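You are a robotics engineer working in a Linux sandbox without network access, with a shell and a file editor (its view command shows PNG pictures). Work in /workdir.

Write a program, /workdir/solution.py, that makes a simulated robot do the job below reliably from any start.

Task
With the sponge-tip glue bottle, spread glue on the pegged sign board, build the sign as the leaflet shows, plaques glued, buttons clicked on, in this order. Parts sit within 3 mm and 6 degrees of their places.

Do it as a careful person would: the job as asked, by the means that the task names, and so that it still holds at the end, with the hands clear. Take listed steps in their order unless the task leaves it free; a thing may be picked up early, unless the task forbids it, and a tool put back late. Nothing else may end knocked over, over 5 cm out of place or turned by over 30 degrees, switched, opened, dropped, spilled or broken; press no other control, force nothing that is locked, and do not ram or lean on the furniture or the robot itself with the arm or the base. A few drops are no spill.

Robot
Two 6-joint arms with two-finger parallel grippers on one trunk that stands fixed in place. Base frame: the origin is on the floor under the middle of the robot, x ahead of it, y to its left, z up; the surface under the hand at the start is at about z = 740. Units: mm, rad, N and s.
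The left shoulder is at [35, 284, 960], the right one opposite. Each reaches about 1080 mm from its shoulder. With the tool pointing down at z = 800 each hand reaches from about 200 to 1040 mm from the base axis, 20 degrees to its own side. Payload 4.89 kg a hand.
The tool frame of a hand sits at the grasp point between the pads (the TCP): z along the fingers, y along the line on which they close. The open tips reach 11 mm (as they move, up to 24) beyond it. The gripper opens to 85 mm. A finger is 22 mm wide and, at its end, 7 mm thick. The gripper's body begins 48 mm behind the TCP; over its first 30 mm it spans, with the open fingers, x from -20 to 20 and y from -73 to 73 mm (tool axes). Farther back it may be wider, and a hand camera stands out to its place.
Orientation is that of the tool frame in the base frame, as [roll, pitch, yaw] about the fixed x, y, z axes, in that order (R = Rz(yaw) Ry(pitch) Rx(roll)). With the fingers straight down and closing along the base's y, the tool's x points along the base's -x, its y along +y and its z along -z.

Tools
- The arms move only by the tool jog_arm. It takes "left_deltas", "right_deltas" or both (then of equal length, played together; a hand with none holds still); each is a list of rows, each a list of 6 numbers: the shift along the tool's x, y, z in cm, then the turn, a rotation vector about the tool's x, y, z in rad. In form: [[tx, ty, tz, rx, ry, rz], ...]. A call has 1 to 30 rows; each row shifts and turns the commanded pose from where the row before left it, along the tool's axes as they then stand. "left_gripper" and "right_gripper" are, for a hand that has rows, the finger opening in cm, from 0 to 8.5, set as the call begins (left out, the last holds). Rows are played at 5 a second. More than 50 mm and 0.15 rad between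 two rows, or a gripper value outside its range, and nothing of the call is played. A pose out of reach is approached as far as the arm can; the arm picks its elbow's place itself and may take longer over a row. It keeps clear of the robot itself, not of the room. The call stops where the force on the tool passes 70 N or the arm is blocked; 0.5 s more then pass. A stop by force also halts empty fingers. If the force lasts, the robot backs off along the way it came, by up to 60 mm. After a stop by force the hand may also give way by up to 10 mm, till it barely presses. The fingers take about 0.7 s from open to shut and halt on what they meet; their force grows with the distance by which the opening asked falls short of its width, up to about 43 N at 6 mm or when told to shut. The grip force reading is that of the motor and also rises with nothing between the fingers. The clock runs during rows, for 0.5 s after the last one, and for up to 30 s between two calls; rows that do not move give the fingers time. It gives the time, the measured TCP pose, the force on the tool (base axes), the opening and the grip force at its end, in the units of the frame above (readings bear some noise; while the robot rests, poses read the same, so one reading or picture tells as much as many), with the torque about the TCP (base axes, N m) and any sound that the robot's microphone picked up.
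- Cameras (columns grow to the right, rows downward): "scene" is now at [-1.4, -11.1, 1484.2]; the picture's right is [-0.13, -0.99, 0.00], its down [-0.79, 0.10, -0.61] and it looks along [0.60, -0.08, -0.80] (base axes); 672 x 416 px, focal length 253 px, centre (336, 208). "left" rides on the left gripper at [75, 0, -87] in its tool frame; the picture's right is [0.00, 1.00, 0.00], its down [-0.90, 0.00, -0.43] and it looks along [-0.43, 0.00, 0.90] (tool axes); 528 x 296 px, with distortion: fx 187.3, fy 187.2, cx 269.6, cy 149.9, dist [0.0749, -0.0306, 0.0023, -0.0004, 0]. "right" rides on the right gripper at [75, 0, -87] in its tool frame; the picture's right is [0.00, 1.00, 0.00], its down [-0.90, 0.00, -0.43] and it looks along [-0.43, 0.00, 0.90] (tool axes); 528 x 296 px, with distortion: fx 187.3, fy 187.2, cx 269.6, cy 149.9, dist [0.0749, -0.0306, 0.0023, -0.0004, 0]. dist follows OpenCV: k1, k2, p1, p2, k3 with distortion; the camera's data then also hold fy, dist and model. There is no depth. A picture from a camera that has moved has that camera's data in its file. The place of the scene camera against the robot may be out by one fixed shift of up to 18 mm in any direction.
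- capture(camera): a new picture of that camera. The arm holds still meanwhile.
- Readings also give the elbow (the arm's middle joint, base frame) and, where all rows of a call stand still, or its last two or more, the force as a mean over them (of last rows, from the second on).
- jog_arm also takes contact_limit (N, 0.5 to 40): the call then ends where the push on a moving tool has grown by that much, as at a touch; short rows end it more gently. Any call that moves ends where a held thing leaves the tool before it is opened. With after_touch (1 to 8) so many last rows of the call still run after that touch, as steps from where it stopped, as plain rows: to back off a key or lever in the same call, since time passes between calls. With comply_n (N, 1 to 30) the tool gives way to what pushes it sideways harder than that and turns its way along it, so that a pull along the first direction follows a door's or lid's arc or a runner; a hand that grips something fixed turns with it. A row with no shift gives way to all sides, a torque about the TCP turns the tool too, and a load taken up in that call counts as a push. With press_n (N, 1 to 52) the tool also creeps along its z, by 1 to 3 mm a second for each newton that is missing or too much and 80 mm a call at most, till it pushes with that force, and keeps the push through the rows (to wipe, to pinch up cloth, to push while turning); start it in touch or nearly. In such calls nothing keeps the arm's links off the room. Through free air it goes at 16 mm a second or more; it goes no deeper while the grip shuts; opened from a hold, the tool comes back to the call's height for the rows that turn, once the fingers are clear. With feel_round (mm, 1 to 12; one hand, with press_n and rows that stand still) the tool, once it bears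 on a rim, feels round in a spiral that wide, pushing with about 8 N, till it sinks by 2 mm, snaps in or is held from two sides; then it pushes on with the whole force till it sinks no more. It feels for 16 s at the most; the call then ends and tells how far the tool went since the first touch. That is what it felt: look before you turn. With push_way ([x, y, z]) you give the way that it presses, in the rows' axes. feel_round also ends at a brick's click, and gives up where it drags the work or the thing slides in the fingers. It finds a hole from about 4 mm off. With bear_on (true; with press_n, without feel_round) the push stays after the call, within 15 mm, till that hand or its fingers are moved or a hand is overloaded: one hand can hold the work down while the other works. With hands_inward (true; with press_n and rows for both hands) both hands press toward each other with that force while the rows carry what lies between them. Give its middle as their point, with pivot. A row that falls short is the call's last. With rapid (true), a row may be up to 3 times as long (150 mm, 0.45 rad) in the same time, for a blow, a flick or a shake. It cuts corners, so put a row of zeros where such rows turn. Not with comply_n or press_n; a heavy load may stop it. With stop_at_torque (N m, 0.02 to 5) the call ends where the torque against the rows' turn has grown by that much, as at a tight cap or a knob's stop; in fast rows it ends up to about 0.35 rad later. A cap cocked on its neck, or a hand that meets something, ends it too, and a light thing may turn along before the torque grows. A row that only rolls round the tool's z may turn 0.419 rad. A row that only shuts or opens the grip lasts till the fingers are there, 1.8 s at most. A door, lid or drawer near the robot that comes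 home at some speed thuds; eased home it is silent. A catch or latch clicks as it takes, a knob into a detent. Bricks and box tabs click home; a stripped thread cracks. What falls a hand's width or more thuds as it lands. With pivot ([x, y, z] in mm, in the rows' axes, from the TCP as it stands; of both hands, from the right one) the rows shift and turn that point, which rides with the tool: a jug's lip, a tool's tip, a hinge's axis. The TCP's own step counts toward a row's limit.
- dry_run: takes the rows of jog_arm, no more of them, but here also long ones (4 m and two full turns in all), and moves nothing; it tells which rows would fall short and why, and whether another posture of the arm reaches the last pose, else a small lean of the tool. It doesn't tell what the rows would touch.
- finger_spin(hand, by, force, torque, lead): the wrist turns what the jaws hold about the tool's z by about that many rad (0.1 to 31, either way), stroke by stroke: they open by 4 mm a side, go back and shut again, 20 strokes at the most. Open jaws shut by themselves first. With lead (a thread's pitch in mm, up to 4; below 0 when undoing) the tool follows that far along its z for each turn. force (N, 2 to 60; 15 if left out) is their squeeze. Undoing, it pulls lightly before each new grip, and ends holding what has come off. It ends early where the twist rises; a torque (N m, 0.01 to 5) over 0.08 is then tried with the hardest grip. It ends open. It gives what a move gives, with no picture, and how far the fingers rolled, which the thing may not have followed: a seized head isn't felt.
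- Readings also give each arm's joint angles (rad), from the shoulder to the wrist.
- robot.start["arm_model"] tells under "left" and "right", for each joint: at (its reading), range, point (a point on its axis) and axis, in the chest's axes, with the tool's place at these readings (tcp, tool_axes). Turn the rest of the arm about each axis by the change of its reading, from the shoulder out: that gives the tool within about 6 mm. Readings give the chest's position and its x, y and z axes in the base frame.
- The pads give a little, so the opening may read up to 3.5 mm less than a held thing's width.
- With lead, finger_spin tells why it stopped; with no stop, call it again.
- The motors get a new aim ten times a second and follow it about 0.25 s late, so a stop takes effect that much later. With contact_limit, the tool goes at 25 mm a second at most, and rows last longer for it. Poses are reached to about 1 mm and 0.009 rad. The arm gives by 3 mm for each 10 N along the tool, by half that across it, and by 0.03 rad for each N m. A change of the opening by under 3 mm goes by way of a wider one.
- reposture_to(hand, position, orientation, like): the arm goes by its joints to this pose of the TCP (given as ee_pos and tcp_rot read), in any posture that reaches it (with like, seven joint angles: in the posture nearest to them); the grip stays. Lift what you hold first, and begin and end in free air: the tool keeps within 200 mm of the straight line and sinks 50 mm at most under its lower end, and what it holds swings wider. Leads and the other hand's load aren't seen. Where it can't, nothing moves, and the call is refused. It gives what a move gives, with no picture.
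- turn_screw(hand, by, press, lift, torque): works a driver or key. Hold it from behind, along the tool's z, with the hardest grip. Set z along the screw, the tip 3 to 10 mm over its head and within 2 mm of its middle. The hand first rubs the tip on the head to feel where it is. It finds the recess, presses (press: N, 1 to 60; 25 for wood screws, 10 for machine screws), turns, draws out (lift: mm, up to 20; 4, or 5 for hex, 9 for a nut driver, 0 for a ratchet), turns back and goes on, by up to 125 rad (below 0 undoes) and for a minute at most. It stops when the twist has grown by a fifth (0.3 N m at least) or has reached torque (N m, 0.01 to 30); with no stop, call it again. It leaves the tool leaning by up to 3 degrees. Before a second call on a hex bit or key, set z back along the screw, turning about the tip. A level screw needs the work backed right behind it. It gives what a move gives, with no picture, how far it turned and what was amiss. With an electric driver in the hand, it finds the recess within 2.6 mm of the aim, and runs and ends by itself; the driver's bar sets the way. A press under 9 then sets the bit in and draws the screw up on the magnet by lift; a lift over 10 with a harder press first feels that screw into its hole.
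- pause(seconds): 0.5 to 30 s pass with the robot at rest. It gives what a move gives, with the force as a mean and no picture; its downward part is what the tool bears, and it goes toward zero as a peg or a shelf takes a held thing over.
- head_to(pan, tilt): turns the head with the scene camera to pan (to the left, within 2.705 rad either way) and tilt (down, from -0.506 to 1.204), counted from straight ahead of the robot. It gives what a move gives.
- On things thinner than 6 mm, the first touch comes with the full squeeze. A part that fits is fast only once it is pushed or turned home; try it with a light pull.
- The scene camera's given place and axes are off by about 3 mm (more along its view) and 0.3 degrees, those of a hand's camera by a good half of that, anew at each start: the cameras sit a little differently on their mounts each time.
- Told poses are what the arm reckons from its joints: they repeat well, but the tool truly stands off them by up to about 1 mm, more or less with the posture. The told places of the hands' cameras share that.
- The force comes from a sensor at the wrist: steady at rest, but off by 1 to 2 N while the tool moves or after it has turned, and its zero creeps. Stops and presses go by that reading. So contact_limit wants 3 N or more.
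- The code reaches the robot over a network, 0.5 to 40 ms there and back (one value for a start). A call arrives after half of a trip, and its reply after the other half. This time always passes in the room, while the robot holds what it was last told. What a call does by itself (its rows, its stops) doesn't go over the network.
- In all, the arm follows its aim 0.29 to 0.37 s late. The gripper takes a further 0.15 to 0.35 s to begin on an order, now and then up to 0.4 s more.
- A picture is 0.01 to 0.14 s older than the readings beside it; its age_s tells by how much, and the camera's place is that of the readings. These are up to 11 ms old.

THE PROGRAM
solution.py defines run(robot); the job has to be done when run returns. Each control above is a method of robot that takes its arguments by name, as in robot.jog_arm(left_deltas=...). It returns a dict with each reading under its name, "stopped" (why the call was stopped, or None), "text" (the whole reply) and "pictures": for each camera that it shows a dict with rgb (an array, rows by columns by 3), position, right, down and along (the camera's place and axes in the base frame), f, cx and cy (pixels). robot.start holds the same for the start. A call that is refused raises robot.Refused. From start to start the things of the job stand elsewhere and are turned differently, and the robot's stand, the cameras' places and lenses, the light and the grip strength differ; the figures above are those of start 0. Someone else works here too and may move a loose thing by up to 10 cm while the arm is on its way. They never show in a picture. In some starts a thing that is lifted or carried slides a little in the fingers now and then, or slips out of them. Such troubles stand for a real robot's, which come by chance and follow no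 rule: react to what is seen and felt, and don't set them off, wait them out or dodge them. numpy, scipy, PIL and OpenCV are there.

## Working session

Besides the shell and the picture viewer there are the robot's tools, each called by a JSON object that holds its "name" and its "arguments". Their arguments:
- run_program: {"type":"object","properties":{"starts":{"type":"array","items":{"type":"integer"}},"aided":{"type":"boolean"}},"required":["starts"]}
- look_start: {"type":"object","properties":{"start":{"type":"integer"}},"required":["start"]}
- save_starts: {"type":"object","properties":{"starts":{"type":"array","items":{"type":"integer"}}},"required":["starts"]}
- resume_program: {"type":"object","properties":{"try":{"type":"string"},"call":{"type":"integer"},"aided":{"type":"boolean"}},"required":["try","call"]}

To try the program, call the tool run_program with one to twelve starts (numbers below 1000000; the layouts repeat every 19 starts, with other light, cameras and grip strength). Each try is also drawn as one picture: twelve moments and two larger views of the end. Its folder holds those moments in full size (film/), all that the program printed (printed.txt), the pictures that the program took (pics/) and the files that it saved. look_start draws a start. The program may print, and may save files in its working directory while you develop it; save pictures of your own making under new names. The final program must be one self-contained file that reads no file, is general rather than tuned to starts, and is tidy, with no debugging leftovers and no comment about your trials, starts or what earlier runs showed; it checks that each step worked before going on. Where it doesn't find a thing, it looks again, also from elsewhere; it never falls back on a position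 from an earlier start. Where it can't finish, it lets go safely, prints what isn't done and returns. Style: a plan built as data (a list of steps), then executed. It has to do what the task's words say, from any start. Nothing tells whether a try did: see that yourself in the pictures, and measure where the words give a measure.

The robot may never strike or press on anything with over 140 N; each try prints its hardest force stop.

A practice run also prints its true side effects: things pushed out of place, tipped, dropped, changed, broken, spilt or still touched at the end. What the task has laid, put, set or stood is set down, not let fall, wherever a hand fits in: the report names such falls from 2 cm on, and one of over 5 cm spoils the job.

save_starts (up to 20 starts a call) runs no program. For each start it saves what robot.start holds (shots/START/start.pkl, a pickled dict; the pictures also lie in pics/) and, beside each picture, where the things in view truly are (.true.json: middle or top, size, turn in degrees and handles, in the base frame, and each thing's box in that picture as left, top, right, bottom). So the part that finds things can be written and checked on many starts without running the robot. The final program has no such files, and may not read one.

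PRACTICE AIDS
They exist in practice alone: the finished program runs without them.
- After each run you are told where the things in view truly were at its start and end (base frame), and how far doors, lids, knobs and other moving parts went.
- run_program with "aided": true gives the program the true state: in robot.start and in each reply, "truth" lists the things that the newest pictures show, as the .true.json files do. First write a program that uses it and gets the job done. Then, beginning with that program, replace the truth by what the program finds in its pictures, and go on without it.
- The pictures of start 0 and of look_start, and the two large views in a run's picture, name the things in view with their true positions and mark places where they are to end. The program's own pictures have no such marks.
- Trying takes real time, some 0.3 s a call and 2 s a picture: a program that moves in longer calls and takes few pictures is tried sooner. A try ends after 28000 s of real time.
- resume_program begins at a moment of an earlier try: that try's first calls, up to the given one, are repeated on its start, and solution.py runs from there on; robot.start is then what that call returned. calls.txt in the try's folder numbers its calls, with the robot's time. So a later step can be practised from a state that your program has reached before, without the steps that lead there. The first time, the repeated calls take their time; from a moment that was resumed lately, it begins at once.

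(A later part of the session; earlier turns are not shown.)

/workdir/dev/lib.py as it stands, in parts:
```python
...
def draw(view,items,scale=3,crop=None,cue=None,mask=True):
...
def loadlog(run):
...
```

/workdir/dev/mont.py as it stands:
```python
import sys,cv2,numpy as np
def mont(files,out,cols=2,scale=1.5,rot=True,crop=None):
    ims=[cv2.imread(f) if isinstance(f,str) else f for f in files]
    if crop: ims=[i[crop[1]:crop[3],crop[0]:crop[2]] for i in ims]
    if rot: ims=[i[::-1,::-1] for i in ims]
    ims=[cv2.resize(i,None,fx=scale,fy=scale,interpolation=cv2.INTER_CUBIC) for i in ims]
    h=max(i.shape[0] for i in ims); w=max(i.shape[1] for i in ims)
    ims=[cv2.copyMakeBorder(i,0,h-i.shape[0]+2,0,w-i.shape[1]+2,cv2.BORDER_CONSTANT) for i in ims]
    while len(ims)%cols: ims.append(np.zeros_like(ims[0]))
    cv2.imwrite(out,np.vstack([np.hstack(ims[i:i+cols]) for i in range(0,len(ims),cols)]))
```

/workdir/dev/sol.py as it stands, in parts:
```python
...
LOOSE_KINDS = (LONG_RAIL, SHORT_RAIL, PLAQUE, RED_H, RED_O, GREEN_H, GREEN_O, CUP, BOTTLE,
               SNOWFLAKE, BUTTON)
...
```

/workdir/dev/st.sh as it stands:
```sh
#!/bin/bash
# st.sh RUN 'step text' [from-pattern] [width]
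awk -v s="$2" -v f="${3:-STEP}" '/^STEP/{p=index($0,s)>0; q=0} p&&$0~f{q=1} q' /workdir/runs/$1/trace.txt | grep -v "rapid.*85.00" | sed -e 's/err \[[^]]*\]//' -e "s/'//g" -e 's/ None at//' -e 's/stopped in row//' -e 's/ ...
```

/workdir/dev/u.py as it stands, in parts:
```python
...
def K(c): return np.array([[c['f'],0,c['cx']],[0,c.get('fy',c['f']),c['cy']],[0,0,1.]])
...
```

```bash
cd /workdir && cat > dev/sum.sh <<'EOF'
#!/bin/bash
for d in /workdir/runs/$1*; do echo == ${d##*_} $(grep '^ glue' $d/trace.txt | awk '$4<0.95{printf "%d:%s ", $3,$4}'); awk '/^STEP/{s=substr($0,6); sub("put on ","",s); sub(/ of [0-9]/,"",s); n=0} /^TRUTH/{if($3==lv)next; lv=$3} /^NOW (found|LOST)/{k=$2$3$4$5$6$7; if(k in seen)next; seen[k]=1} /SETBACK dropped/{next} /^ DO/{printf "%s ", $2; next} /SETBACK|TRUTH|^NOW|Error/{n++; if(n<'${3:-12}'||/FAILED/)print (s==ls?"  ":"[" s "] ") $0; ls=s}' $d/trace.txt | sed -e 's/; the commanded pose is now the measured one//' -e "s/'//g" -e 's/drilled //; s/ letter//; s/ frame//; s/sponge-tip glue //; s/gingham //; s/gold //; s/pegged sign //; s/ surprise//; s/NOW //; s/execute, //g; s/  */ /g' | cut -c1-${2:-150}; echo; done
EOF
for s in 31 33 20 37; do dev/sum.sh 020_start$s; done
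```

```text
== start31
[find the board and the parts] found green o [-229. -146. -3.] tilt 13 d 0.89 view 22
[plaque 1] TRUTH 24 plaque [490. 273. 750.] -92.00 0
 TRUTH 25 plaque [587. -17. 792.] 92.00 0
 TRUTH 26 plaque [589. -21. 791.] 92.00 0
 SETBACK the plaque doesnt go on its pegs view 27 [0.59 0.71 0.71] [mount, thread]
put_aside TRUTH 28 plaque [580. 189. 750.] -93.00 0
 LOST plaque [-235. 93. -4.] tilt 0 d 25.37 view 38
 found green o [-230. -145. -3.] tilt 13 d 0.99 view 38
 TRUTH 41 plaque [590. -72. 790.] -88.00 1
 SETBACK the plaque doesnt go on its pegs view 43 [0.43 0.74 0.75] [mount, thread]
put_aside LOST plaque [-235. 92. -4.] tilt 0 d 26.04 view 54
 SETBACK the plaque doesnt go on its pegs view 59 [0.46 0.9 0.9 ] [mount, thread]
put_aside put_aside FAILED the plaque doesnt go on its pegs
put_aside [plaque 2] TRUTH 92 plaque [577. 192. 750.] -93.00 0
 TRUTH 95 plaque [495. -74. 793.] -89.00 0
 SETBACK the plaque doesnt go on its pegs view 97 [0.53 0.64 0.64] [mount, thread]
put_aside LOST plaque [-239. 89. -4.] tilt 0 d 26.02 view 108
[plaque 3] TRUTH 116 plaque [403. -78. 790.] -88.00 1
 SETBACK the plaque doesnt go on its pegs view 118 [0.44 0.67 0.67] [mount, thread]
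put_aside LOST plaque [-240. 90. -4.] tilt 0 d 25.85 view 129
 TRUTH 132 plaque [402. -28. 790.] 92.00 0
 SETBACK the plaque doesnt go on its pegs view 134 [0.4 0.68 0.69] [mount, thread]
put_aside LOST plaque [-239. 90. -4.] tilt 0 d 25.88 view 145
 SETBACK the plaque doesnt go on its pegs view 150 [0.44 0.65 0.66] [mount, thread]
put_aside LOST plaque [-239. 87. -4.] tilt 0 d 25.80 view 161
 SETBACK the plaque doesnt go on its pegs view 166 [0.47 0.88 0.88] [mount, thread]
put_aside TRUTH 167 plaque [576. 243. 750.] 87.00 0
 LOST plaque [-290. 91. -4.] tilt 0 d 24.09 view 177
 FAILED the plaque doesnt go on its pegs

== start33
[find the board and the parts] LOST plaque [-254. 295. -10.] tilt 0 d 26.14 view 22
[plaque 2] SETBACK the fingers missed the plaque view 29 [0.3 0.29 0.55] [mount, fetch, take, pick_up, close_on]
 TRUTH 30 plaque [725. 302. 744.] -132.00 0
[plaque 3] DROP 0.22 [-272.92 -61.18 32.5 ]
[red H 3] DROP 1 [-27.54 -94.08 40.01]
 LOST red h [-27. -94. 14.] tilt 0 d 28.86 view 96
 LOST red o [-141. 78. -2.] tilt 0 d 17.43 view 96
 LOST red o [-147. 15. -2.] tilt 0 d 18.33 view 106
find_again SETBACK the red H has gone view 109 [0.16 0.2 0.07] [fetch, take, pick_up, find_again]
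 LOST red o [-140. 78. -2.] tilt 0 d 9.46 view 120
find_again SETBACK the red H has gone view 124 [0.3 0.2 0.11] [fetch, take, pick_up, find_again]
find_again SETBACK the red H has gone view 148 [0.19 0.15 0.09] [fetch, take, pick_up, find_again]
find_again SETBACK the red H has gone view 172 [0.18 0.08 0.21] [fetch, take, pick_up, find_again]
 FAILED the red H has gone
[green O 2] DROP 0.59 [-2.65 -4.77 42.8 ]
 TRUTH 181 green o [412. 135. 755.] 98.00 156
 LOST green o [-112. -23. 1.] tilt 156 d 65.57 view 191
 found green o [-112. -23. 1.] tilt 156 d 0.90 view 201
[red O 3] SETBACK no red O is in sight view 205 [0.6 0.74 0.74] [mount, threaded, all_of]
 found green o [26. 0. 14.] tilt 180 d 0.71 view 216
 found green o [27. 0. 14.] tilt 180 d 0.61 view 226
drag_out SETBACK no hand can get at the red O view 225 [0.97 0.84 0.27] [mount, fetch, take, drag_out]
 SETBACK no red O is in sight view 245 [0.4 0.67 0.28] [mount, threaded, all_of]
drag_out SETBACK no hand can get at the red O view 255 [0.46 0.97 0.87] [mount, fetch, take, drag_out]
 SETBACK no red O is in sight view 275 [0.42 0.76 0.34] [mount, threaded, all_of]
 FAILED no red O is in sight

== start20
[snowflake 2] DROP 0.44 [136.03 -80.77 40.08]
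[green H 2] TRUTH 67 green h [769. 146. 746.] 38.00 0
find_again [red O 1] DROP 1 [27.51 94.44 39.89]
 LOST red o [26. 93. 13.] tilt 0 d 9.13 view 93
find_again SETBACK the red O has gone view 97 [0.24 0.23 0.21] [fetch, take, pick_up, find_again]
 SETBACK the fingers missed the red O view 110 [0.35 0.37 0.36] [mount, fetch, take, pick_up, close_on]
 LOST red o [27. 93. 13.] tilt 0 d 28.10 view 121
 SETBACK the red O doesnt go on its pegs view 136 [0.78 0.74 0.74] [mount, thread]
put_aside SETBACK the red O doesnt go on its pegs view 162 [0.81 0.72 0.72] [mount, thread]
 FAILED the red O doesnt go on its pegs
put_aside [green O 2] DROP 1 [26.46 -0.11 39.89]
 LOST green o [27. -1. 13.] tilt 0 d 28.11 view 176
 SETBACK no green O is in sight view 185 [0.44 0.41 0.41] [mount, threaded, all_of]
 LOST green o [26. -1. 13.] tilt 0 d 28.00 view 206
find_again SETBACK the red O has gone view 209 [0.22 0.22 0.38] [clear_board, take, pick_up, find_again]
 SETBACK no green O is in sight view 229 [0.16 0.26 0.12] [mount, threaded, all_of]
 SETBACK no green O is in sight view 249 [0.69 0.15 0.13] [mount, threaded, all_of]
 FAILED no green O is in sight

== start37
[find the board and the parts] LOST bottle [ 195. -151. 41.] tilt 0 d 63.42 view 22
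 LOST long rail [315. 5. 2.] tilt 0 d 77.35 view 22
 found snowflake [ 270. -166. -5.] tilt 18 d 2.32 view 22
 LOST bottle [ 196. -151. 41.] tilt 0 d 63.78 view 32
 found snowflake [ 271. -165. -5.] tilt 18 d 1.62 view 32
[plaque 2] DROP 1 [ 0.09 -0.53 37.92]
tamp [snowflake 1] DROP 0.79 [-0.41 48.17 29.69]
[snowflake 2] DROP 0.35 [224.97 -21.89 36.69]
 TRUTH 77 snowflake [ 312. -249. 754.] 72.00 90
 found snowflake [ 210. -179. -0.] tilt 90 d 5.71 view 87
 LOST snowflake [ 209. -180. -0.] tilt 90 d 52.51 view 97
 SETBACK no snowflake is in sight view 96 [0.64 0.59 0.4 ] [mount, threaded, all_of]
 LOST snowflake [ 209. -179. -0.] tilt 90 d 53.80 view 107
 LOST snowflake [ 210. -179. -0.] tilt 90 d 53.82 view 117
 SETBACK no snowflake is in sight view 116 [0.47 0.59 0.55] [mount, threaded, all_of]
 LOST snowflake [ 208. -180. -0.] tilt 90 d 52.67 view 127
 SETBACK no snowflake is in sight view 136 [0.35 0.38 0.41] [mount, threaded, all_of]
 SETBACK no snowflake is in sight view 156 [0.6 0.34 0.55] [mount, threaded, all_of]
 FAILED no snowflake is in sight
tamp [red H 3] DROP 0.23 [-218.22 -113.06 23.34]
[green O 2] DROP 0.68 [12.65 0.24 43. ]
[long rail 2] DROP 0.26 [326.76 120.55 58.94]
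 TRUTH 251 long rail [ 600. -466. 750.] 82.00 0
 found snowflake [ 210. -178. -0.] tilt 90 d 6.13 view 261
find_again find_again find_again find_again find_again find_again [button 3] SETBACK the button cant be picked up view 315 [0. 0.34 0.5 ] [mount, fetc
 LOST snowflake [ 210. -178. -0.] tilt 90 d 53.62 view 326
find_again tip_over find_again tip_over find_again find_again find_again find_again find_again find_again find_again [button 4] SETBACK the button can
```

```bash
cd /workdir && grep SURVEY runs/020_start31/trace.txt | head -1 | cut -c1-900; dev/st.sh 020_start31 'plaque 1' STEP 190 | head -70
```

```text
SURVEY 4 22 board [495.94 -49.27 754.38] leaf [704.32 -38.77 739.64] 0.71 long rail 0.60; long rail 0.46 [ 496. -405.  760.] t1; short rail 0.80; short rail 0.66; plaque 0.83; plaque 0.83; plaque 0.80; red H 0.90; red H 0.81; red O 0.87; red O 0.83; green H 0.74; green O 0.77; bottle stand 0.68; glue bottle 0.58 [ 675. -208.  790.] t1; snowflake 0.62 [ 474. -299.  752.] t2; snowflake 0.57 [ 501. -231.  751.] t1; button 0.74 [ 446. -164.  749.] t1; button 0.67 [ 613. -208.  753.] t0; button 0.66 [ 367. -322.  754.] t1; button 0.65 [ 595. -175.  754.] t1 N 21
STEP put on plaque 1 of 3
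 choose left [491.17 303.85 750.3 ] merit 7.94 hold [15. 0. 17.37] w 58 tilt 0.21 room 34.57
 refit plaque [22, 23] True [0.78 0.77 0.77 0.76 0.91] col 1.00 moved [-0.12 -0.13 0.37 -2.29 2.88 -1.73] z 750.68 tilt 0.47 0.00
 choose left [491.04 303.73 750.68] merit 7.95 hold [15. 0. 17.37] w 58 tilt 0.00 room 34.65
 . 79.50 l 8 {rapid: True} 72.00 at [490. 288.7 784.2] F [-0.4, -0.6, 2.3] w 72.40 
TRUTH surprise 24 gingham plaque [490. 273. 750.] -92.00 0
 refit plaque [22, 23, 24] True [0.61 0.61 0.55 0.41 0.38] col 1.00 moved [ 0.17 -0.01 0. -0. 0. 3.85] z 750.68 tilt 0.11 0.00
 . 81.60 l 6 {} [490.6 288.5 779.8] F [-0.6, -0.5, 2.6] w 72.40 settle x1
 . 82.90 l 3 {contact_limit: 6} [490.1 288.8 767.9] F [-0.3, -0.1, 0.3] w 72.40 
 . 85.00 l 1 {} 0 at [490.2 288.8 768. ] F [0.4, 0.0, 0.0] w 58.00 
 . 86.10 l 2 {} [490.1 288.7 778.6] F [-0.2, 0.4, -1.7] w 58.00 
 . 90.50 l 18 {rapid: True} [587.7 -32.1 809.7] F [1.6, 0.7, -4.8] w 58.00 
TRUTH surprise 25 gingham plaque [587. -17. 792.] 92.00 0
 load plaque 25 [0.43 0.58] change [ 5.22 -0.15 0.83 1.27 5.03 -3.39] loose [ 5.22 -0.15 0.83 1.27 5.03 -3.39]
 board 25 0.68 0.58 [-0.22 -0.01 -0.42]
 . 93.60 l 2 {} [589.5 -36.1 798.3] F [1.3, 0.5, -4.2] w 58.00 settle x2
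 . 95.40 l 6 {contact_limit: 5} [589.6 -36. 795.7] F [0.0, 0.1, 0.5] w 58.00 6 : TOUCH 
 . 99.50 l 17 {press_n: 4} [589.7 -36.3 795.6] F [0.2, -1.1, 2.3] w 58.00 
 . 103.50 l 17 {press_n: 4} [589.7 -36.3 795.6] F [0.1, -1.2, 2.7] w 58.00 
 . 105.40 l 6 {rapid: True} [589.5 -35.9 808.9] F [0.0, 0.4, -0.6] w 58.00 
TRUTH surprise 26 gingham plaque [589. -21. 791.] 92.00 0
 load plaque 26 [0.61 0.62] change [-0.23 0.16 -0.07 -0.94 1.89 -1.06] loose [-0.18 0.17 -0.12 -6.86 3.87 -1.2 ]
 board 26 0.73 0.56 [ 0.08 -0.14 0.08]
 . 109.60 l 2 {} [589.3 -36.4 798.9] F [0.3, 0.4, 0.0] w 58.00 settle x3
 . 111.50 l 6 {contact_limit: 5} [589.3 -36.8 795.5] F [-0.1, 0.0, -0.2] w 58.00 6 : TOUCH 
 . 115.60 l 17 {press_n: 4} [590. -37. 795.7] F [-0.5, -1.8, 3.5] w 58.00 
 . 119.60 l 17 {press_n: 4} [590.2 -37.4 795.7] F [0.1, -1.2, 4.1] w 58.00 
 . 121.50 l 6 {rapid: True} [588.9 -35.2 808.2] F [-0.1, 0.5, -0.2] w 58.00 
 load plaque 27 [0.59 0.59] change [ 0.42 -0.04 0.04 -0.38 0.87 1.03] loose [ 0.41 -0.03 0.05 -2.38 1.43 0.97]
 board 27 0.71 0.56 [0.08 0.26 0.2 ]
 . 127.80 l 2 {} [589.6 -36.2 799.5] F [-0.2, -0.2, -0.5] w 58.00 settle x5
 . 129.80 l 6 {contact_limit: 5} [589.7 -36.2 795.6] F [0.3, -0.3, 0.4] w 58.00 6 : TOUCH 
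 . 133.80 l 17 {press_n: 4} [590.2 -36.7 795.6] F [-0.2, 0.1, 2.5] w 58.00 
 . 137.90 l 17 {press_n: 4} [589.8 -36.4 795.6] F [1.2, -1.0, 1.8] w 58.00 
SETBACK the plaque doesnt go on its pegs view 27 [0.59 0.71 0.71] [execute, execute, execute, mount, thread]
 DO put_aside
 . 144.00 l 18 {rapid: True} [580.9 203.9 778. ] F [-1.7, -0.8, 3.4] w 58.00 
 . 146.10 l 11 {contact_limit: 3.5} [581.6 204.2 768.1] F [0.0, 0.0, 0.4] w 58.00 8 : TOUCH 
 . 147.60 l 1 {} 63.00 at [581.6 204.3 768.1] F [0.2, 0.1, -0.1] w 63.20 
 . 148.80 l 3 {} [581.6 204.4 803.5] F [-0.4, 0.5, -0.2] w 63.20 
 . 150.50 l 5 {} [581.3 204.1 879.7] F [0.2, 0.8, -0.5] w 63.20 
TRUTH surprise 28 gingham plaque [580. 189. 750.] -93.00 0
 . 164.40 l 9 {rapid: True} [ 480.4 364. 1290.6] F [0.5, 0.7, -2.1] w 85.20 
SURVEY 28 38 board [495.27 -49.55 754.38] leaf [704.32 -38.77 739.64] 0.71 long rail 0.54; long rail 0.52; short rail 0.72; short rail 0.67; plaque 0.83; plaque 0.82; plaque 0.65; red H 0.89
NOW LOST gingham plaque [-235. 93. -4.] tilt 0 d 25.37 view 38
NOW found drilled green o letter [-230. -145. -3.] tilt 13 d 0.99 view 38
 choose left [582.01 214.29 750.22] merit 7.83 hold [-15. 0. 17.37] w 58 tilt 0.38 room 42.92
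 . 191.50 r 9 {rapid: True} [ 478.1 -364.6 1289.2] F [0.1, 0.0, -0.5] w 85.20 
 refit plaque [38, 39] True [0.52 0.52 0.52 0.52 0.7 ] col 1.00 moved [-0.24 0.12 0.46 1.01 6.57 -0.35] z 750.67 tilt 0.41 0.00
 choose left [581.77 214.4 750.67] merit 7.85 hold [-15. 0. 17.37] w 58 tilt 0.00 room 42.83
 . 198.30 l 8 {rapid: True} 72.00 at [582.8 229.8 783.9] F [1.8, 1.1, -3.5] w 72.00 
 refit plaque [38, 39, 40] True [0.52 0.52 0.52 0.52 0.69] col 1.00 moved [ 0.01 0.05 -0.01 0. 0. 0.21] z 750.67 tilt 0.16 0.00
 . 201.50 l 2 {} [582.9 229.7 780.7] F [1.8, 1.1, -4.1] w 72.00 settle x2
 . 203.00 l 4 {contact_limit: 6} [582.9 229.6 767.5] F [0.2, 0.1, 0.8] w 72.00 
 . 205.10 l 1 {} 0 at [582.9 229.6 767.6] F [-0.1, 0.3, 0.6] w 58.00 
 . 206.20 l 2 {} [582.8 229.7 777.5] F [0.1, 0.4, -0.4] w 58.00 
 . 209.30 l 12 {rapid: True} [588.8 -30.9 808.3] F [-0.1, 0.6, -0.1] w 58.00 
TRUTH surprise 41 gingham plaque [590. -72. 790.] -88.00 1
 load plaque 41 [0.46 0.44] change [-0.46 -0.83 0.21 -2.24 1.47 -2.99] loose [-0.61 -0.84 0.37 -9.93 -0.38 -4.68]
 board 41 0.75 0.56 [ 0.23 0.37 -0.86]
 . 214.50 l 2 {} [589.6 -30.2 798.3] F [0.9, 0.5, -0.2] w 58.00 settle x4
 . 216.40 l 6 {contact_limit: 5} [589.8 -30.2 795.2] F [-0.2, 0.0, 0.4] w 58.00 6 : TOUCH 
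 . 220.40 l 17 {press_n: 4} [589.4 -30.3 795.1] F [-0.3, -1.8, 4.2] w 58.00 
 . 224.50 l 17 {press_n: 4} [589.3 -30.4 795.1] F [1.1, -1.7, 4.4] w 58.00 
 . 226.40 l 6 {rapid: True} [589.1 -29.7 807.4] F [-0.7, -0.1, -0.5] w 58.00 
 load plaque 42 [0.43 0.43] change [ 0.03 0.51 0.05 -1.37 0.37 -1.12] loose [-0.06 0.51 0.15 -7.7 -0.63 -1.9 ]
 board 42 0.76 0.57 [ 0.12 -0.01 -0.11]
 . 228.40 l 6 {} [589.3 -30.5 798.1] F [-0.4, -0.3, 0.0] w 58.00 settle x1
 . 230.30 l 6 {contact_limit: 5} [589.4 -30.7 795.1] F [0.1, 0.0, 0.2] w 58.00 6 : TOUCH 
 . 234.30 l 17 {press_n: 4} [589.5 -31.2 794.7] F [-1.1, 1.2, 4.6] w 58.00 
```

```bash
cd /workdir && cat dev/lib.py; cat src/30_view.py
```

```text
import glob,sys,pickle,json,time
sys.path.insert(0,'/workdir/dev')
_src=''.join(open(f).read() for f in sorted(glob.glob('/workdir/src/[0-9]*.py')))
import os
open(f'/tmp/sol{os.getpid()}','w').write(_src); os.system(f'cp /tmp/sol{os.getpid()} /workdir/dev/.s{os.getpid()}; mv /workdir/dev/.s{os.getpid()} /workdir/dev/sol.py')
from sol import *
import sol
from mont import mont
np.set_printoptions(precision=2,suppress=True,linewidth=170)
def mkview(c,mount=np.eye(4)):
    T=shift(*c['p']); T[:3,:3]=c['R']; return View(c,mount,T,c['w'])
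def truth(s): return json.load(open(f'/workdir/shots/{s%19}/pics/000_scene.true.json'))['things']
def draw(view,items,scale=3,crop=None,cue=None,mask=True):
    im=np.clip(view.image[:,:,::-1]*185,0,255) if cue is None else np.dstack([np.clip(view.cue(cue),0,1)*255]*3)
    im=np.ascontiguousarray(im.astype(np.uint8))
    if mask: im[view.clear<.5,0]=np.maximum(im[view.clear<.5,0],90)
    im=cv2.resize(im,None,fx=scale,fy=scale,interpolation=cv2.INTER_CUBIC); allp=[]
    for shape,pose in items:
        e,b=shape.seen_from(apply(inv(pose),place_of(view.camera)))
        px=(view.project(apply(pose,e['at']))+.5)*scale-.5; allp.append(px)
        for p,bb in zip(np.rint(px).astype(int),b):
            if 0<=p[0]<im.shape[1] and 0<=p[1]<im.shape[0]: im[p[1]:p[1]+1+(scale>4),p[0]:p[0]+1+(scale>4)]=(255,255,0) if bb else (255,0,255)
    if crop:
        c=np.vstack(allp[:1]).mean(0); im=cv2.getRectSubPix(im,crop,tuple(map(float,np.clip(np.rint(c),0,[im.shape[1]-1,im.shape[0]-1]))))
    return im
from u import load
def fileview(f,w=85,mount=np.eye(4)):
    c=load(f); v=View(c); C=shift(*CAMERA_IN_TOOL); C[:3,:3]=np.array([[0,1,0],[-.903,0,-.4297],[-.4297,0,.903]]).T
    return View(c,mount,v.told@inv(C),w)
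from scipy.optimize import least_squares
def fitdims(make,q0,obs,names,sp=(5,5,5,.05,.05,.05),iters=4,reach=(3,2,1.5,1.5),qs=3.):
    """obs: list of (views,pose); shape params fitted with frozen sample counts"""
    q=np.array(q0,float); counts=[]; orig=sol.spaced; state={'i':None}
    def sp_(a,b,s):
        a,b=np.asarray(a,float),np.asarray(b,float)
        if state['i'] is None: n=max(1,round(norm(b-a)/s)); counts.append(n)
        else: n=counts[state['i']]; state['i']+=1
        return a+np.outer((np.arange(n)+.5)/n,b-a),norm(b-a)/n
    sol.spaced=sp_; make(q)
    def mk(q): state['i']=0; return make(q)
    poses=[p for _,p in obs]; n=len(q)
    for it in range(iters):
        sh=mk(q); J=np.array([(mk(q+.01*e).edges['at']-sh.edges['at'])/.01 for e in np.eye(n)])
        from scipy.spatial import cKDTree
        tree=cKDTree(np.c_[sh.edges['at'],sh.edges['along']]); S=[]
        for k,(vs,_) in enumerate(obs):
            for v in vs:
                s=Sighting(v,sh,poses[k],None)
                if len(s.edges)>3: s.match(inv(v.camera)@poses[k],reach[min(it,len(reach)-1)]); S.append((s,k,tree.query(np.c_[s.edges['at'],s.edges['along']])[1],s.edges['at'].copy(),inv(v.camera)))
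        def res(z):
            o=[];P=[nudged(p,z[n+6*k:n+6*k+6]*[1,1,1,.01,.01,.01]) for k,p in enumerate(poses)]
            for s,k,i,b,C in S:
                s.edges['at']=b+np.tensordot(z[:n],J[:,i],1); o.append(s.misses(C@P[k])*np.sqrt(s.weights))
            return np.r_[np.concatenate(o),(q+z[:n]-q0)/qs*.2,np.concatenate([offset(o_[1],p)/sp*.2 for o_,p in zip(obs,P)])]
        z=least_squares(res,np.zeros(n+6*len(obs)),loss='soft_l1',f_scale=.25,max_nfev=15).x
        r=res(z); q=q+z[:n]; poses=[nudged(p,z[n+6*k:n+6*k+6]*[1,1,1,.01,.01,.01]) for k,p in enumerate(poses)]
    sh=mk(q); sol.spaced=orig
    print(' '.join(f'{a}={b:.2f}' for a,b in zip(names.split(),q)),'med %.2f'%np.median(np.abs(r[r!=0])))
    return q,sh,poses
def loadlog(run):
    d=glob.glob(f'/workdir/runs/{run}')[0]; L=pickle.load(open(d+'/log.pkl','rb')); V=[]; M={}
    for k,c in L:
        if k=='view' and not np.allclose(c['mount'],np.eye(4)): M[c['hand']]=c['mount']
    class Lazy(list):
        def __getitem__(s,i):
            if isinstance(i,slice): return [s[j] for j in range(*i.indices(len(s)))]
            c=list.__getitem__(s,i)
            if isinstance(c,dict):
                v=View(dict(c,rgb=cv2.imdecode(c['rgb'],1)),M.get(c['hand'],np.eye(4)),c['tool'],c['w']); v.c=c; v.index=i; s[i]=c=v
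            return c
    return Lazy([c for k,c in L if k=='view']),[e for e in L if e[0]!='view']
def mkjob(s,e):
    class R: start=pickle.load(open(f'/workdir/shots/{s%19}/start.pkl','rb'))
    j=Job(R); K={k.name:k for k in LOOSE_KINDS}
    j.board,j.middle,j.mats=e['board'],e['middle'],e['mats']; j.leaflet=Thing(LEAFLET,e['leaflet']); j.left.wall=j.middle[1]+600
    j.loose=[Thing(K[n],p) for n,p in e['loose']]; j.mounted=[Thing(K[n],p) for n,p in e['mounted']]; return j
# ---------------------------------------------------------------------------------------------
# Pictures
# ---------------------------------------------------------------------------------------------

def ramp(values, zero, one):
    return np.clip((values - zero) / (one - zero), 0, 1)


def sample(image, pixels, how=cv2.INTER_LINEAR):
    """The image's values at an array (rows, columns, 2) of pixel positions."""
    return cv2.remap(image, pixels.astype(np.float32), None, how, borderMode=cv2.BORDER_REPLICATE)


class View:
    """A white-balanced picture with its camera. A hand's view also knows where its gripper is."""

    def __init__(self, picture, mount=np.eye(4), tool=None, opening=None):
        self.told = shift(*picture["position"])
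        self.told[:3, :3] = Rotation.from_matrix(
            np.array([picture["right"], picture["down"], picture["along"]]).T).as_matrix()
        self.mount, self.tool = mount, tool
        self.focal = np.array([picture["f"], picture.get("fy", picture["f"])])
        self.centre = np.array([picture["cx"], picture["cy"]]) - 0.5
        self.dist = np.array(picture.get("dist", np.zeros(5)), float)
        image = cv2.GaussianBlur(np.asarray(picture["rgb"], np.float32), (0, 0), 0.7)
        peak = image.max(2)
        grey = (image.min(2) > 0.83 * peak) & (peak > 0.55 * np.percentile(peak, 97))
        self.image = image / np.median(image[grey] if grey.any() else peak.reshape(-1, 1), 0)
        self.clear = np.zeros(peak.shape, np.float32)
        self.clear[3:-3, 3:-3] = 1
        self.cues = {}
        if tool is not None:
            for pose, half in gripper_boxes(opening)[:-2]:
                self.cover(apply(tool @ pose, CORNERS * half))

    @property
    def camera(self):
        return self.told @ self.mount

    def to_pixels(self, points):
        """Projects points given in the camera's frame; those outside the lens land far away."""
        depth = np.maximum(points[..., 2], 1.0)
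        x, y = points[..., 0] / depth, points[..., 1] / depth
        k1, k2, p1, p2, k3 = self.dist
        r2 = np.minimum(x * x + y * y, 3.0)
        radial = 1 + r2 * (k1 + r2 * (k2 + r2 * k3))
        skew = np.clip(2 * (p1 * y + p2 * x), -0.1, 0.1)
        return np.stack([x * (radial + skew) + p2 * r2, y * (radial + skew) + p1 * r2],
                        -1) * self.focal + self.centre

    def project(self, points):
        return self.to_pixels(apply(inv(self.camera), points))

    def cover(self, points, mask=None):
        """Marks the hull of the points as hiding whatever lies behind it."""
        mask = self.clear if mask is None else mask
        pixels = self.project(points)
        if np.abs(pixels).max() < 3000:
            hull = cv2.convexHull(np.int32(pixels))
            cv2.fillConvexPoly(mask, hull, 0)
            cv2.polylines(mask, [hull], True, 0, 5)

    def cue(self, name):
        """How much each pixel looks like a material, from 0 to 1."""
        if name not in self.cues:
            red, green, blue = np.moveaxis(self.image + 0.04, 2, 0)
            self.cues[name] = CUES[name](np.log(red / green), np.log(green / blue),
                                         self.image.mean(2) + 0.005).astype(np.float32)
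        return self.cues[name]


# Materials by redness (log red/green), yellowness (log green/blue) and brightness.
CUES = {
    "red": lambda r, y, light: ramp(r - y, 0.2, 0.7),
    "green": lambda r, y, light: ramp(r, 0.0, -0.25) * ramp(y + 0.2 * r, -0.02, 0.08),
    "teal": lambda r, y, light: ramp(r, -0.05, -0.35) * ramp(y + 0.2 * r, 0.14, 0.06),
    "label": lambda r, y, light: ramp(r, -0.03, -0.2) * ramp(y + 0.2 * r, 0.1, 0.04),
    "gold": lambda r, y, light: ramp(y, 0.3, 0.48) * ramp(y - r, 0.1, 0.22) * ramp(r, 0.0, 0.12),
    "walnut": lambda r, y, light: (ramp(r, 0.08, 0.18) * ramp(r - y, -0.09, -0.01)
                                   * ramp(r - y, 0.4, 0.2) * ramp(light, 0.8, 0.6)),
    "mat": lambda r, y, light: ramp(np.hypot(r - 0.2, y - 0.3), 0.12, 0.06),
    "dowel": lambda r, y, light: ramp(cv2.morphologyEx(r + y, cv2.MORPH_TOPHAT, np.ones((19, 19))),
                                      0.05, 0.35),
    "ink": lambda r, y, light: ramp(light, 0.85, 0.45),
    "checks": lambda r, y, light: (np.tanh(7 * np.log(light / cv2.GaussianBlur(light, (0, 0), 7)))
                                   * ramp(np.hypot(r, y), 0.4, 0.25) * 0.8),
    "white": lambda r, y, light: ramp(np.hypot(r, y), 0.2, 0.1) * ramp(light, 0.45, 0.7),
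}


class Sighting:
    """The edges of a shape as one view should show them, and their matches in that view."""

    def __init__(self, view, shape, pose, cue, behind=()):
        """With a cue, only the borders of that colour are used. behind lists (shape, pose) pairs
        of things that may hide some of the edges."""
        eye = apply(inv(pose), place_of(view.camera))
        edges, bounding = shape.seen_from(eye)
        edges = edges[bounding] if cue else edges
        self.view, self.cue, self.full_length = view, cue, 1e-9
        if len(edges):
            pixels, _, scale, stretch = self.lay(edges, inv(view.camera) @ pose)
            keep = sample(view.clear, pixels[None])[0] > 0.99
            for other, where in behind:
                keep[keep] = ~other.hides(apply(inv(where) @ pose, edges["at"][keep]),
                                          apply(inv(where), place_of(view.camera)),
                                          np.arange(3.0, 110, 4))
            share = np.minimum(edges["length"] * stretch / 2.5, 1.5)
            self.full_length += share.sum()
            wall = edges["wall"] * scale * (edges["face2"] * unit(eye - edges["at"])).sum(1)
            trust = np.where((wall > 0.3) & (wall < 3) & (cue is None), 0.1, 1.0)
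            edges, share, trust = edges[keep], share[keep], trust[keep]
        else:
            share = trust = np.zeros(0)
        self.edges, self.share, self.trust = edges, share, trust

    def lay(self, edges, in_camera):
        """Pixels, outward normals, pixels per mm, and pixels per mm along each edge."""
        rotation = in_camera[:3, :3].T
        points = apply(in_camera, edges["at"])
        pixels = self.view.to_pixels(points)
        along = self.view.to_pixels(points + edges["along"] @ rotation) - pixels
        out = self.view.to_pixels(points + edges["out"] @ rotation) - pixels
        normals = unit(along[:, ::-1] * (1, -1))
        normals *= np.sign((normals * out).sum(1))[:, None]
        return pixels, normals, self.view.focal[0] / np.maximum(points[:, 2], 1), norm(along, axis=1)

    def match(self, in_camera, reach):
        """Seeks each edge within reach pixels along its normal."""
        pixels, self.normals, _, _ = self.lay(self.edges, in_camera)
        half = 2 if self.cue else 1
        count = int(np.ceil(2 * reach)) + 1
        steps = np.arange(-count - half, count + half + 1) * 0.5
        line = pixels[:, None] + steps[:, None] * self.normals[:, None]
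        side = 0.7 * (self.normals[:, ::-1] * (1, -1))[:, None]
        image = self.view.cue(self.cue) if self.cue else self.view.image
        profile = sum(sample(image, line + s * side, cv2.INTER_CUBIC) for s in (-1, 1)) / 2
        step = profile[:, :-2 * half] - profile[:, 2 * half:]
        step, steps = step if self.cue else norm(step, axis=2), steps[half + 1:-half - 1]
        before, here, after = step[:, :-2], step[:, 1:-1], step[:, 2:]
        peaks = np.where((here >= before) & (here > after), np.maximum(here, 0), 0)
        appeal = np.minimum(peaks, 0.8) if self.cue else np.sqrt(peaks)
        best = np.arange(len(pixels)), (appeal * np.exp(-0.7 * (steps / reach) ** 2)).argmax(1)
        bend = np.minimum(before[best] - 2 * here[best] + after[best], -1e-6)
        found = steps[best[1]] + np.clip(0.25 * (before[best] - after[best]) / bend, -0.3, 0.3)
        self.targets = pixels + found[:, None] * self.normals
        self.strength = ramp(peaks[best], *((0.08, 0.4) if self.cue else (0.03, 0.12)))
        self.weights = self.strength * self.share * self.trust

    def misses(self, in_camera):
        pixels = self.view.to_pixels(apply(in_camera, self.edges["at"]))
        return ((pixels - self.targets) * self.normals).sum(1)

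    def agreement(self, in_camera):
        """The length of edge that the picture bears out, the weighted misses, and their weight."""
        misses = np.abs(self.misses(in_camera))
        close = ramp(misses, *((1.8, 0.8) if self.cue else (1.0, 0.4)))
        return np.array([(self.strength * self.share) @ close, self.weights @ np.minimum(misses, 1),
                         self.weights.sum()])


def adjust(sightings, in_cameras, spread, reaches, start=None):
    """Robust least squares: finds the numbers for which in_cameras(numbers), the shape's pose in
    each camera, lays the edges on the pictures. spread is how far each number may be from zero."""
    spread = np.asarray(spread, float)
    numbers = np.zeros(len(spread)) if start is None else start

    def misses(at):
        return np.concatenate([s.misses(pose) for s, pose in zip(sightings, in_cameras(at))])

    for reach in reaches if sightings else ():
        for sighting, pose in zip(sightings, in_cameras(numbers)):
            sighting.match(pose, reach)
        weights = np.concatenate([s.weights for s in sightings]) / (0.3 + 0.25 * reach) ** 2
        miss = misses(numbers)
        slopes = np.array([misses(numbers + 1e-3 * row) - miss for row in np.diag(spread)]).T / 1e-3
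        change = np.zeros(len(spread))
        for tolerance in reach * np.array([1.0, 0.5, 0.3, 0.25]):
            weighted = slopes.T * (weights / (1 + ((miss + slopes @ change) / tolerance) ** 2))
            change = -np.linalg.solve(weighted @ slopes + np.eye(len(spread)),
                                      weighted @ miss + numbers / spread)
        numbers = numbers + change * spread
    return numbers


@dataclass
class Fit:
    pose: np.ndarray
    score: float    # the share of the edges in view that the pictures bear out
    seen: float     # how much of the shape the views show together, 1 for one whole view
    miss: float = 0.0       # in pixels, the mean over the edges that were matched
    colour: float = 1.0     # the share of the outline that borders the right colour

    @property
    def belief(self):
        return np.sqrt(self.score * self.colour) * min(1.0, self.seen / 0.4)


def fit(views, shape, pose, spread, reaches, cue=None, behind=(), start=None):
    """Fits a shape to the views, within spread (along and about the base axes) of a pose."""
    numbers = np.zeros(6) if start is None else offset(pose, start)
    sightings = [Sighting(view, shape, nudged(pose, numbers), cue, behind) for view in views]
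    sightings = [s for s in sightings if len(s.edges) > 3]
    cameras = [inv(s.view.camera) for s in sightings]

    def in_cameras(at):
        moved = nudged(pose, at)
        return [camera @ moved for camera in cameras]

    numbers = adjust(sightings, in_cameras, spread, reaches, numbers)
    support, miss, weight = np.full(3, 1e-12) + sum(
        s.agreement(in_camera) for s, in_camera in zip(sightings, in_cameras(numbers)))
    return Fit(nudged(pose, numbers), support / (sum(s.share.sum() for s in sightings) + 1e-9),
               sum(s.share.sum() / s.full_length for s in sightings), miss / weight)
```

```bash
cd /workdir && cat src/40_kinds.py
```

```text
# ---------------------------------------------------------------------------------------------
# The things of the kit. A part's frame is at its middle, with the board's axes once it is on.
# The board's frame is in the middle of its face: x to the sign's right, y to its top.
# ---------------------------------------------------------------------------------------------

BOARD_HEIGHT = 13.7
ROWS = (94.0, 0.0, -94.0)
ROW_PEGS = (-42.25, -11.75, 11.75, 42.25)
PEGS = ([(x, y, 2.5, 19.7) for x in ROW_PEGS for y in ROWS]     # x, y, radius, height
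        + [(0, y, 2.5, 9.7) for y in (47, -47)]
        + [(x, y, 3.0, 20.0) for x in (40, -40) for y in (147, -147)]
        + [(x, y, 3.0, 28.0) for x in (72, -72) for y in (143, -143)])


@dataclass(eq=False)
class Kind:
    name: str
    cue: str
    shape: Shape
    count: int = 1
    folds: int = 2          # in how many turns about z it looks the same; 0 if it is round
    grips: tuple = ()       # ways to pinch it: (x, y, turn of the pads' line from y, width)
    depths: tuple = ()      # how far below its top the fingertips may go, the best first
    attitudes: list = None  # ways in which it may lie, over the ground at the origin
    probes: list = None     # (point, cue, weight) to seek it by, if not by its outline
    detail: float = 7.0     # how far off a guess may be before its edges get mixed up
    lookalikes: object = None   # gives, for a pose, others in which it looks much the same
    mouths: tuple = ()          # poses of the openings of its holes, z pointing out
    cloud: np.ndarray = None    # points that stand for it as an obstacle

    def __post_init__(self):
        points = self.shape.edges["at"]
        self.half = np.abs(points).max(0)
        if self.cloud is None:
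            self.cloud = points[np.unique(np.rint(points / 3.5), axis=0, return_index=True)[1]]
        if self.attitudes is None:
            steps = int(norm(self.half[:2]) * 2 * PI / self.folds / 4) + 2 if self.folds else 1
            self.attitudes = [shift(z=-points[:, 2].min()) @ turn(z=angle) for angle in
                              np.arange(steps) * 2 * PI / max(self.folds, 1) / steps]

    def turns(self):
        """The turns that leave it looking the same."""
        folds = self.folds or 12
        return [turn(z=2 * PI * i / folds) for i in range(folds)]


def holes(places, radius):
    return [rounded_box(2 * radius, 2 * radius, radius, place, 5) for place in places]


def board_shape():
    pegs = [lathe([(0, 0), (radius, 0), (radius, height - 1.9), (radius - 0.87, height), (0, height)],
                  sharp=(3,), facets=16, spacing=3).placed(shift(x, y))
            for x, y, radius, height in PEGS]
    plank = prism(rounded_box(159.4, 309.6), BOARD_HEIGHT, spacing=4).untinted()
    return join(pegs + [plank.placed(shift(z=-BOARD_HEIGHT / 2))])


def plaque_shape():
    """A drilled plate with the borders of the gingham checks on its paper side."""
    shape = prism(rounded_box(116, 58), 8, holes([(x, 0) for x in ROW_PEGS], 2.9)).untinted()
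    lines = np.r_[-57, -45.5 + 12.5 * np.arange(9)], np.r_[-28, -21 + 12.5 * np.arange(4), 28]
    for axis, across in enumerate(np.eye(3)[:2]):
        along, others = np.eye(3)[1 - axis], lines[1 - axis]
        for i, line in enumerate(lines[axis][1:-1]):
            for start, end in zip(others + 1.5, others[1:] - 1.5):
                at, length = spaced(start * along, end * along, 3)
                shape += Shape(edge_samples(at + line * across + 4 * UP, along, UP, UP, length,
                                            across if i % 2 else -across, painted=True))
    return shape


def snowflake_shape():
    side = np.array([(8.44, 2.16), (11.96, 4.61), (15.0, 1.1)])
    arm = np.vstack([side * (1, -1), side[::-1], (5.28, 3.05)])
    outline = np.vstack([arm @ turn(z=i * PI / 3)[:2, :2].T for i in range(6)])
    return prism(outline, 10, holes([(0, 0)], 2.7), spacing=1.5)


def letter_kind(letter, colour, count):
    drilled = holes([(-15.25, 0), (15.25, 0)], 2.75)
    if letter == "H":
        half = np.array([(21.9, -23.9), (21.9, 23.9), (8.5, 23.9), (8.5, 5.5), (-8.5, 5.5), (-8.5, 23.9)])
        shape, grips = prism(np.vstack([half, -half]), 12, drilled), [(12, 0, 0, 48)]
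    else:
        shape = prism(rounded_box(43.8, 47.8, 17), 12, [rounded_box(17, 25, 7.2)] + drilled)
        grips = [(0, 0, 0, 48)]
    return Kind(f"{colour} {letter}", colour, shape, count, grips=(*grips, (0, 0, PI / 2, 44)),
                depths=(8, 5.5))


def rail_kind(name, length, hole, yaw, grips):
    """Its long edges say little about where it lies, so they count for less than ends and holes."""
    shape = prism(rounded_box(length, 16), 20, holes([(-hole, 0), (hole, 0)], 3.25), spacing=2.5)
    shape.edges["length"][np.abs(shape.edges["along"][:, 0]) > 0.999] *= 60 / length
    along = turn(z=yaw)[:3, 0]
    return Kind(name, "walnut", shape.placed(turn(z=yaw)), 2, depths=(12, 6),
                grips=tuple((*(at * along[:2]), yaw, 16) for at in grips),
                mouths=tuple(shift(*(at * along)) @ turn(flip) @ shift(z=10)
                             for at in (hole, -hole) for flip in (0, PI)),
                lookalikes=lambda pose: [max((pose @ turn(*(roll * along)) for roll in (PI / 2, -PI / 2)),
                                             key=lambda rolled: rolled[2, 2])])


def tipped(height, tilt, ways):
    """Attitudes tipped over by an angle in so many directions."""
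    return [shift(z=height) @ turn(z=2 * PI * i / ways) @ turn(y=tilt) for i in range(ways)]


def ring(radius, z, cue, weight):
    return [((radius * np.cos(angle), radius * np.sin(angle), z), cue, weight)
            for angle in np.arange(10) * PI / 5]


def bottle_kind():
    """The bottle's z runs from the sponge to its other end."""
    profile = [(0, -49), (9.7, -49), (9.7, -45.8), (12, -45.5), (12, -38), (16.6, -27.3),
               (16.6, 24), (16.6, 35), (16.6, 46), (13.3, 49), (0, 49)]
    probes = ring(16, 29.5, "label", 0.1) + ring(12, -42, "label", 0.05)
    probes += [((0, 0, z), cue, weight) for z in (-20, 45, 49)
               for cue, weight in (("white", 0.04), ("label", -0.3))]
    attitudes = tipped(49, 0, 1)
    for tilt in (0.6, 0.9, 1.2, PI / 2):
        attitudes += tipped(49 * np.cos(tilt) + 16.6 * np.sin(tilt) ** 4, tilt, 24)
    return Kind("glue bottle", "label", lathe(profile, bands=[(-45.5, -38), (24, 35)], spacing=3),
                folds=0, attitudes=attitudes, probes=probes)


def leaflet_kind():
    """A sheet on a sloping stand, with the two dark pictures of the finished sign."""
    slope = turn(PI / 3)
    shape = prism(rounded_box(420, 297), 1, spacing=8).placed(shift(y=156, z=-0.6)).untinted()
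    for picture in ([(82.5, 17.5), (118, 17.5), (118, 85.6), (82.5, 85.6)],
                    [(-136, 32.5), (-94.4, 19), (-65.6, 83), (-106, 94)]):
        for start, end in zip(picture, np.roll(picture, -1, 0)):
            (at, length), along = spaced([*start, 0], [*end, 0], 3), unit([*(end - start), 0])
            shape += Shape(edge_samples(at, along, UP, UP, length, np.cross(along, UP), painted=True))
    face = apply(slope, list(itertools.product(range(-212, 213, 8), range(4, 310, 8), [1])))
    return Kind("leaflet", "ink", shape.placed(slope), folds=1, cloud=face, detail=12,
                attitudes=[turn(z=angle - PI / 2) for angle in np.arange(-0.4, 0.4, 0.03)])


def mat_kind(length, width):
    """The face of one of the two mats that most of the kit lies on."""
    face = itertools.product(*(np.linspace(-size / 2, size / 2, size // 3) for size in (length, width)), [0])
    return Kind("mat", "mat", prism(rounded_box(length, width), 0.2, spacing=6), detail=12,
                cloud=np.array(list(face)), attitudes=[turn(z=angle) for angle in (-0.06, 0, 0.06)])


LEAFLET = leaflet_kind()
MATS = mat_kind(290, 290), mat_kind(330, 270)     # on the left and on the right
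BOARD = Kind("board", "dowel", board_shape())
PLAQUE = Kind("plaque", "checks", plaque_shape(), 3, depths=(6, 4.5), detail=5,
              grips=tuple((x, 0, 0, 58) for x in (15, 0, 30)), attitudes=tipped(4, 0, 72),
              lookalikes=lambda pose: [pose @ shift(-3.5, -4.5) @ turn(z=PI)])
SNOWFLAKE = Kind("snowflake", "gold", snowflake_shape(), 2, folds=6, depths=(7.5, 5),
                 grips=((0, 0, PI / 2, 30),), detail=3, attitudes=tipped(5, 0, 1),
                 probes=ring(6, 2, "gold", 0.02) + ring(11, 2, "gold", 0.1) + ring(20, 2, "gold", -0.1),
                 lookalikes=lambda pose: [pose @ turn(z=step * PI / 12) for step in (-1, 1, 2)])
RED_H, GREEN_H = letter_kind("H", "red", 2), letter_kind("H", "green", 1)
RED_O, GREEN_O = letter_kind("O", "red", 2), letter_kind("O", "green", 1)
SHORT_RAIL = rail_kind("short rail", 126, 40, 0, (0, 22, 45))
LONG_RAIL = rail_kind("long rail", 310, 143, PI / 2, (52, 40, 0, 85))
RAILS = SHORT_RAIL, LONG_RAIL
BUTTON = Kind("button", "gold",
              lathe([(0, -7), (8, -7), (8, 2.7), (6.9, 5.2), (3.8, 7), (0, 7)], facets=32, spacing=1.6),
              4, folds=0, grips=((0, 0, 0, 16),), depths=(11.5, 9), mouths=(turn(PI) @ shift(z=7),),
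              lookalikes=lambda pose: [shift(*place_of(pose)) @ attitude for attitude in
                                       tipped(0, 0, 1) + tipped(-2, PI, 1) + tipped(0, PI / 2, 12)])
BOTTLE = bottle_kind()
CUP = Kind("bottle stand", "teal",
           lathe([(18, -16), (20.5, -16), (20.5, 16), (18, 16), (18, -15.9)],
                 sharp=(2, 3), facets=36, spacing=4), folds=0)
LOOSE_KINDS = (LONG_RAIL, SHORT_RAIL, PLAQUE, RED_H, RED_O, GREEN_H, GREEN_O, CUP, BOTTLE,
               SNOWFLAKE, BUTTON)


@dataclass(eq=False)
class Thing:
    kind: Kind
    pose: np.ndarray
    score: float = 1.0

    def cloud(self):
        return apply(self.pose, self.kind.cloud)

    def overlaps(self, other):
        """Whether a good share of either one lies within the other's bounds."""
        return any((np.abs(apply(inv(a.pose), b.cloud())) < a.kind.half + (1, 1, 5)).all(1).mean()
                   > 0.45 for a, b in ((self, other), (other, self)))
```

```bash
cd /workdir && grep SURVEY runs/020_start37/trace.txt | head -3 | cut -c1-700; grep -A22 '^start 18\|^== 18\|^18 ' v/truth.txt | head -24 | cut -c1-900
```

```text
SURVEY 4 22 board [490.81 -40.23 754.14] leaf [709.81 -37.24 740.93] 0.76 long rail 0.87; long rail 0.64; short rail 0.63; short rail 0.60; plaque 0.81; plaque 0.73; plaque 0.70; red H 0.78; red H 0.77; red O 0.84; red O 0.73; green H 0.74; green O 0.67; bottle stand 0.63; snowflake 0.41 [ 642. -155.  752.] t2; snowflake 0.30 [ 326. -308.  749.] t7; button 0.69 [ 433. -218.  755.] t1; button 0.67 [ 389. -236.  754.] t1; button 0.59 [ 591. -396.  753.] t89; button 0.45 [ 316. -189.  749.] t89 N 20
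SURVEY 22 32 board [491.22 -39.87 754.14] leaf [709.81 -37.24 740.93] 0.76 long rail 0.79; long rail 0.59; short rail 0.68; short rail 0.67; plaque 0.79; plaque 0.76; plaque 0.74; red H 0.84; red H 0.73; red O 0.78; red O 0.73; green H 0.71; green O 0.65; bottle stand 0.67; snowflake 0.64 [ 325. -309.  750.] t18; snowflake 0.38 [ 642. -156.  751.] t6; button 0.72 [ 435. -217.  755.] t1; button 0.72 [ 591. -395.  754.] t0; button 0.59 [ 389. -235.  755.] t0; button 0.42 [ 314. -190.  746.] t88 N 20
SURVEY 40 50 board [491.65 -40.31 754.14] leaf [709.81 -37.24 740.93] 0.76 long rail 0.86; long rail 0.59; short rail 0.67; short rail 0.65; plaque 0.74; plaque 0.71; red H 0.77; red H 0.77; red O 0.81; red O 0.74; green H 0.79; green O 0.71; bottle stand 0.68; glue bottle 0.50 [ 339. -235.  797.] t1; snowflake 0.62 [ 325. -310.  751.] t18; snowflake 0.52 [ 643. -153.  750.] t17; button 0.76 [ 316. -190.  749.] t88; button 0.74 [ 434. -217.  754.] t3; button 0.68 [ 591. -395.  754.] t0; button 0.63 [ 390. -236.  755.] t0 N 21
== 18 [600.7, 161.5, 1049.7] [622.7, -377.4, 1068.9] [-0.127, 0.983] [-0.2, -0, 960.1] [('scene', 326.2, (416, 672, 3)), ('right', 187.3, (296, 528, 3)), ('left', 187.3, (296, 528, 3))]
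   sponge-tip glue bottle [340, -235, 795] [33, 33, 98] -144 0 [746, 844] 
   pegged sign board [491, -40, 761] [160, 310, 42] -90 0 [740, 782] 
   gingham plaque [596, 364, 750] [116, 58, 8] 127 0 [746, 754] 
   drilled red h letter [313, 239, 746] [44, 48, 12] -4 0 [740, 752] 
   drilled red o letter [608, 196, 752] [44, 48, 12] 60 0 [746, 758] 
   gingham plaque [491, 303, 750] [116, 58, 8] -93 0 [746, 754] 
   drilled green h letter [706, 266, 746] [44, 48, 12] 128 0 [740, 752] 
   drilled green o letter [495, 183, 752] [44, 48, 12] -112 0 [746, 758] 
   gingham plaque [397, 303, 750] [116, 58, 8] -89 0 [746, 754] 
   drilled red h letter [617, 106, 752] [44, 48, 12] 169 0 [746, 758] 
   drilled red o letter [477, 84, 752] [44, 48, 12] 7 0 [746, 758] 
   long frame rail [496, -355, 756] [16, 310, 20] -90 0 [746, 766] 
   short frame rail [493, -278, 756] [126, 16, 20] 9 0 [746, 766] 
   gold snowflake [325, -310, 749] [29, 28, 10] -128 18 [738, 760] 
   long frame rail [595, -507, 750] [16, 310, 20] 83 0 [740, 760] 
   short frame rail [642, -296, 756] [126, 16, 20] -13 0 [746, 766] 
```

```bash
cd /workdir && cat > /tmp/a.py <<'EOF'
from lib import *
V,L=loadlog('020_start37')
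e=[e for k,e in L if k=='survey'][0]; K={k.name:k for k in LOOSE_KINDS}
items=[(K[n].shape,p) for n,p in e['loose']]
print([(i,V[i].c['hand']) for i in range(4,22)])
ims=[draw(V[i],items,2) for i in range(4,22) if V[i].c['hand']=='right'][-4:]
mont(ims,'v/a.png',2,.8)
EOF
rm -f v/a.png; PYTHONPATH=dev python3 /tmp/a.py
```

```text
Traceback (most recent call last):
  File "/tmp/a.py", line 1, in <module>
    from lib import *
  File "/workdir/dev/lib.py", line 6, in <module>
    from sol import *
  File "/workdir/dev/sol.py", line 10, in <module>
    import cv2
ModuleNotFoundError: No module named 'cv2'
```

View /workdir/v/a.png

```text
The path /workdir/v/a.png does not exist. Please provide a valid path.
```

```bash
cd /workdir && printf '#!/bin/bash\ncd /workdir; rm -f v/a.png; PYTHONPATH=/workdir/dev:$PYTHONPATH python3 "$@"\n' > py && chmod +x py && ./py /tmp/a.py
```

```text
[(4, 'right'), (5, 'right'), (6, 'right'), (7, 'right'), (8, 'right'), (9, 'right'), (10, 'right'), (11, 'right'), (12, 'right'), (13, 'left'), (14, 'left'), (15, 'left'), (16, 'left'), (17, 'left'), (18, 'left'), (19, 'left'), (20, 'left'), (21, 'left')]
```

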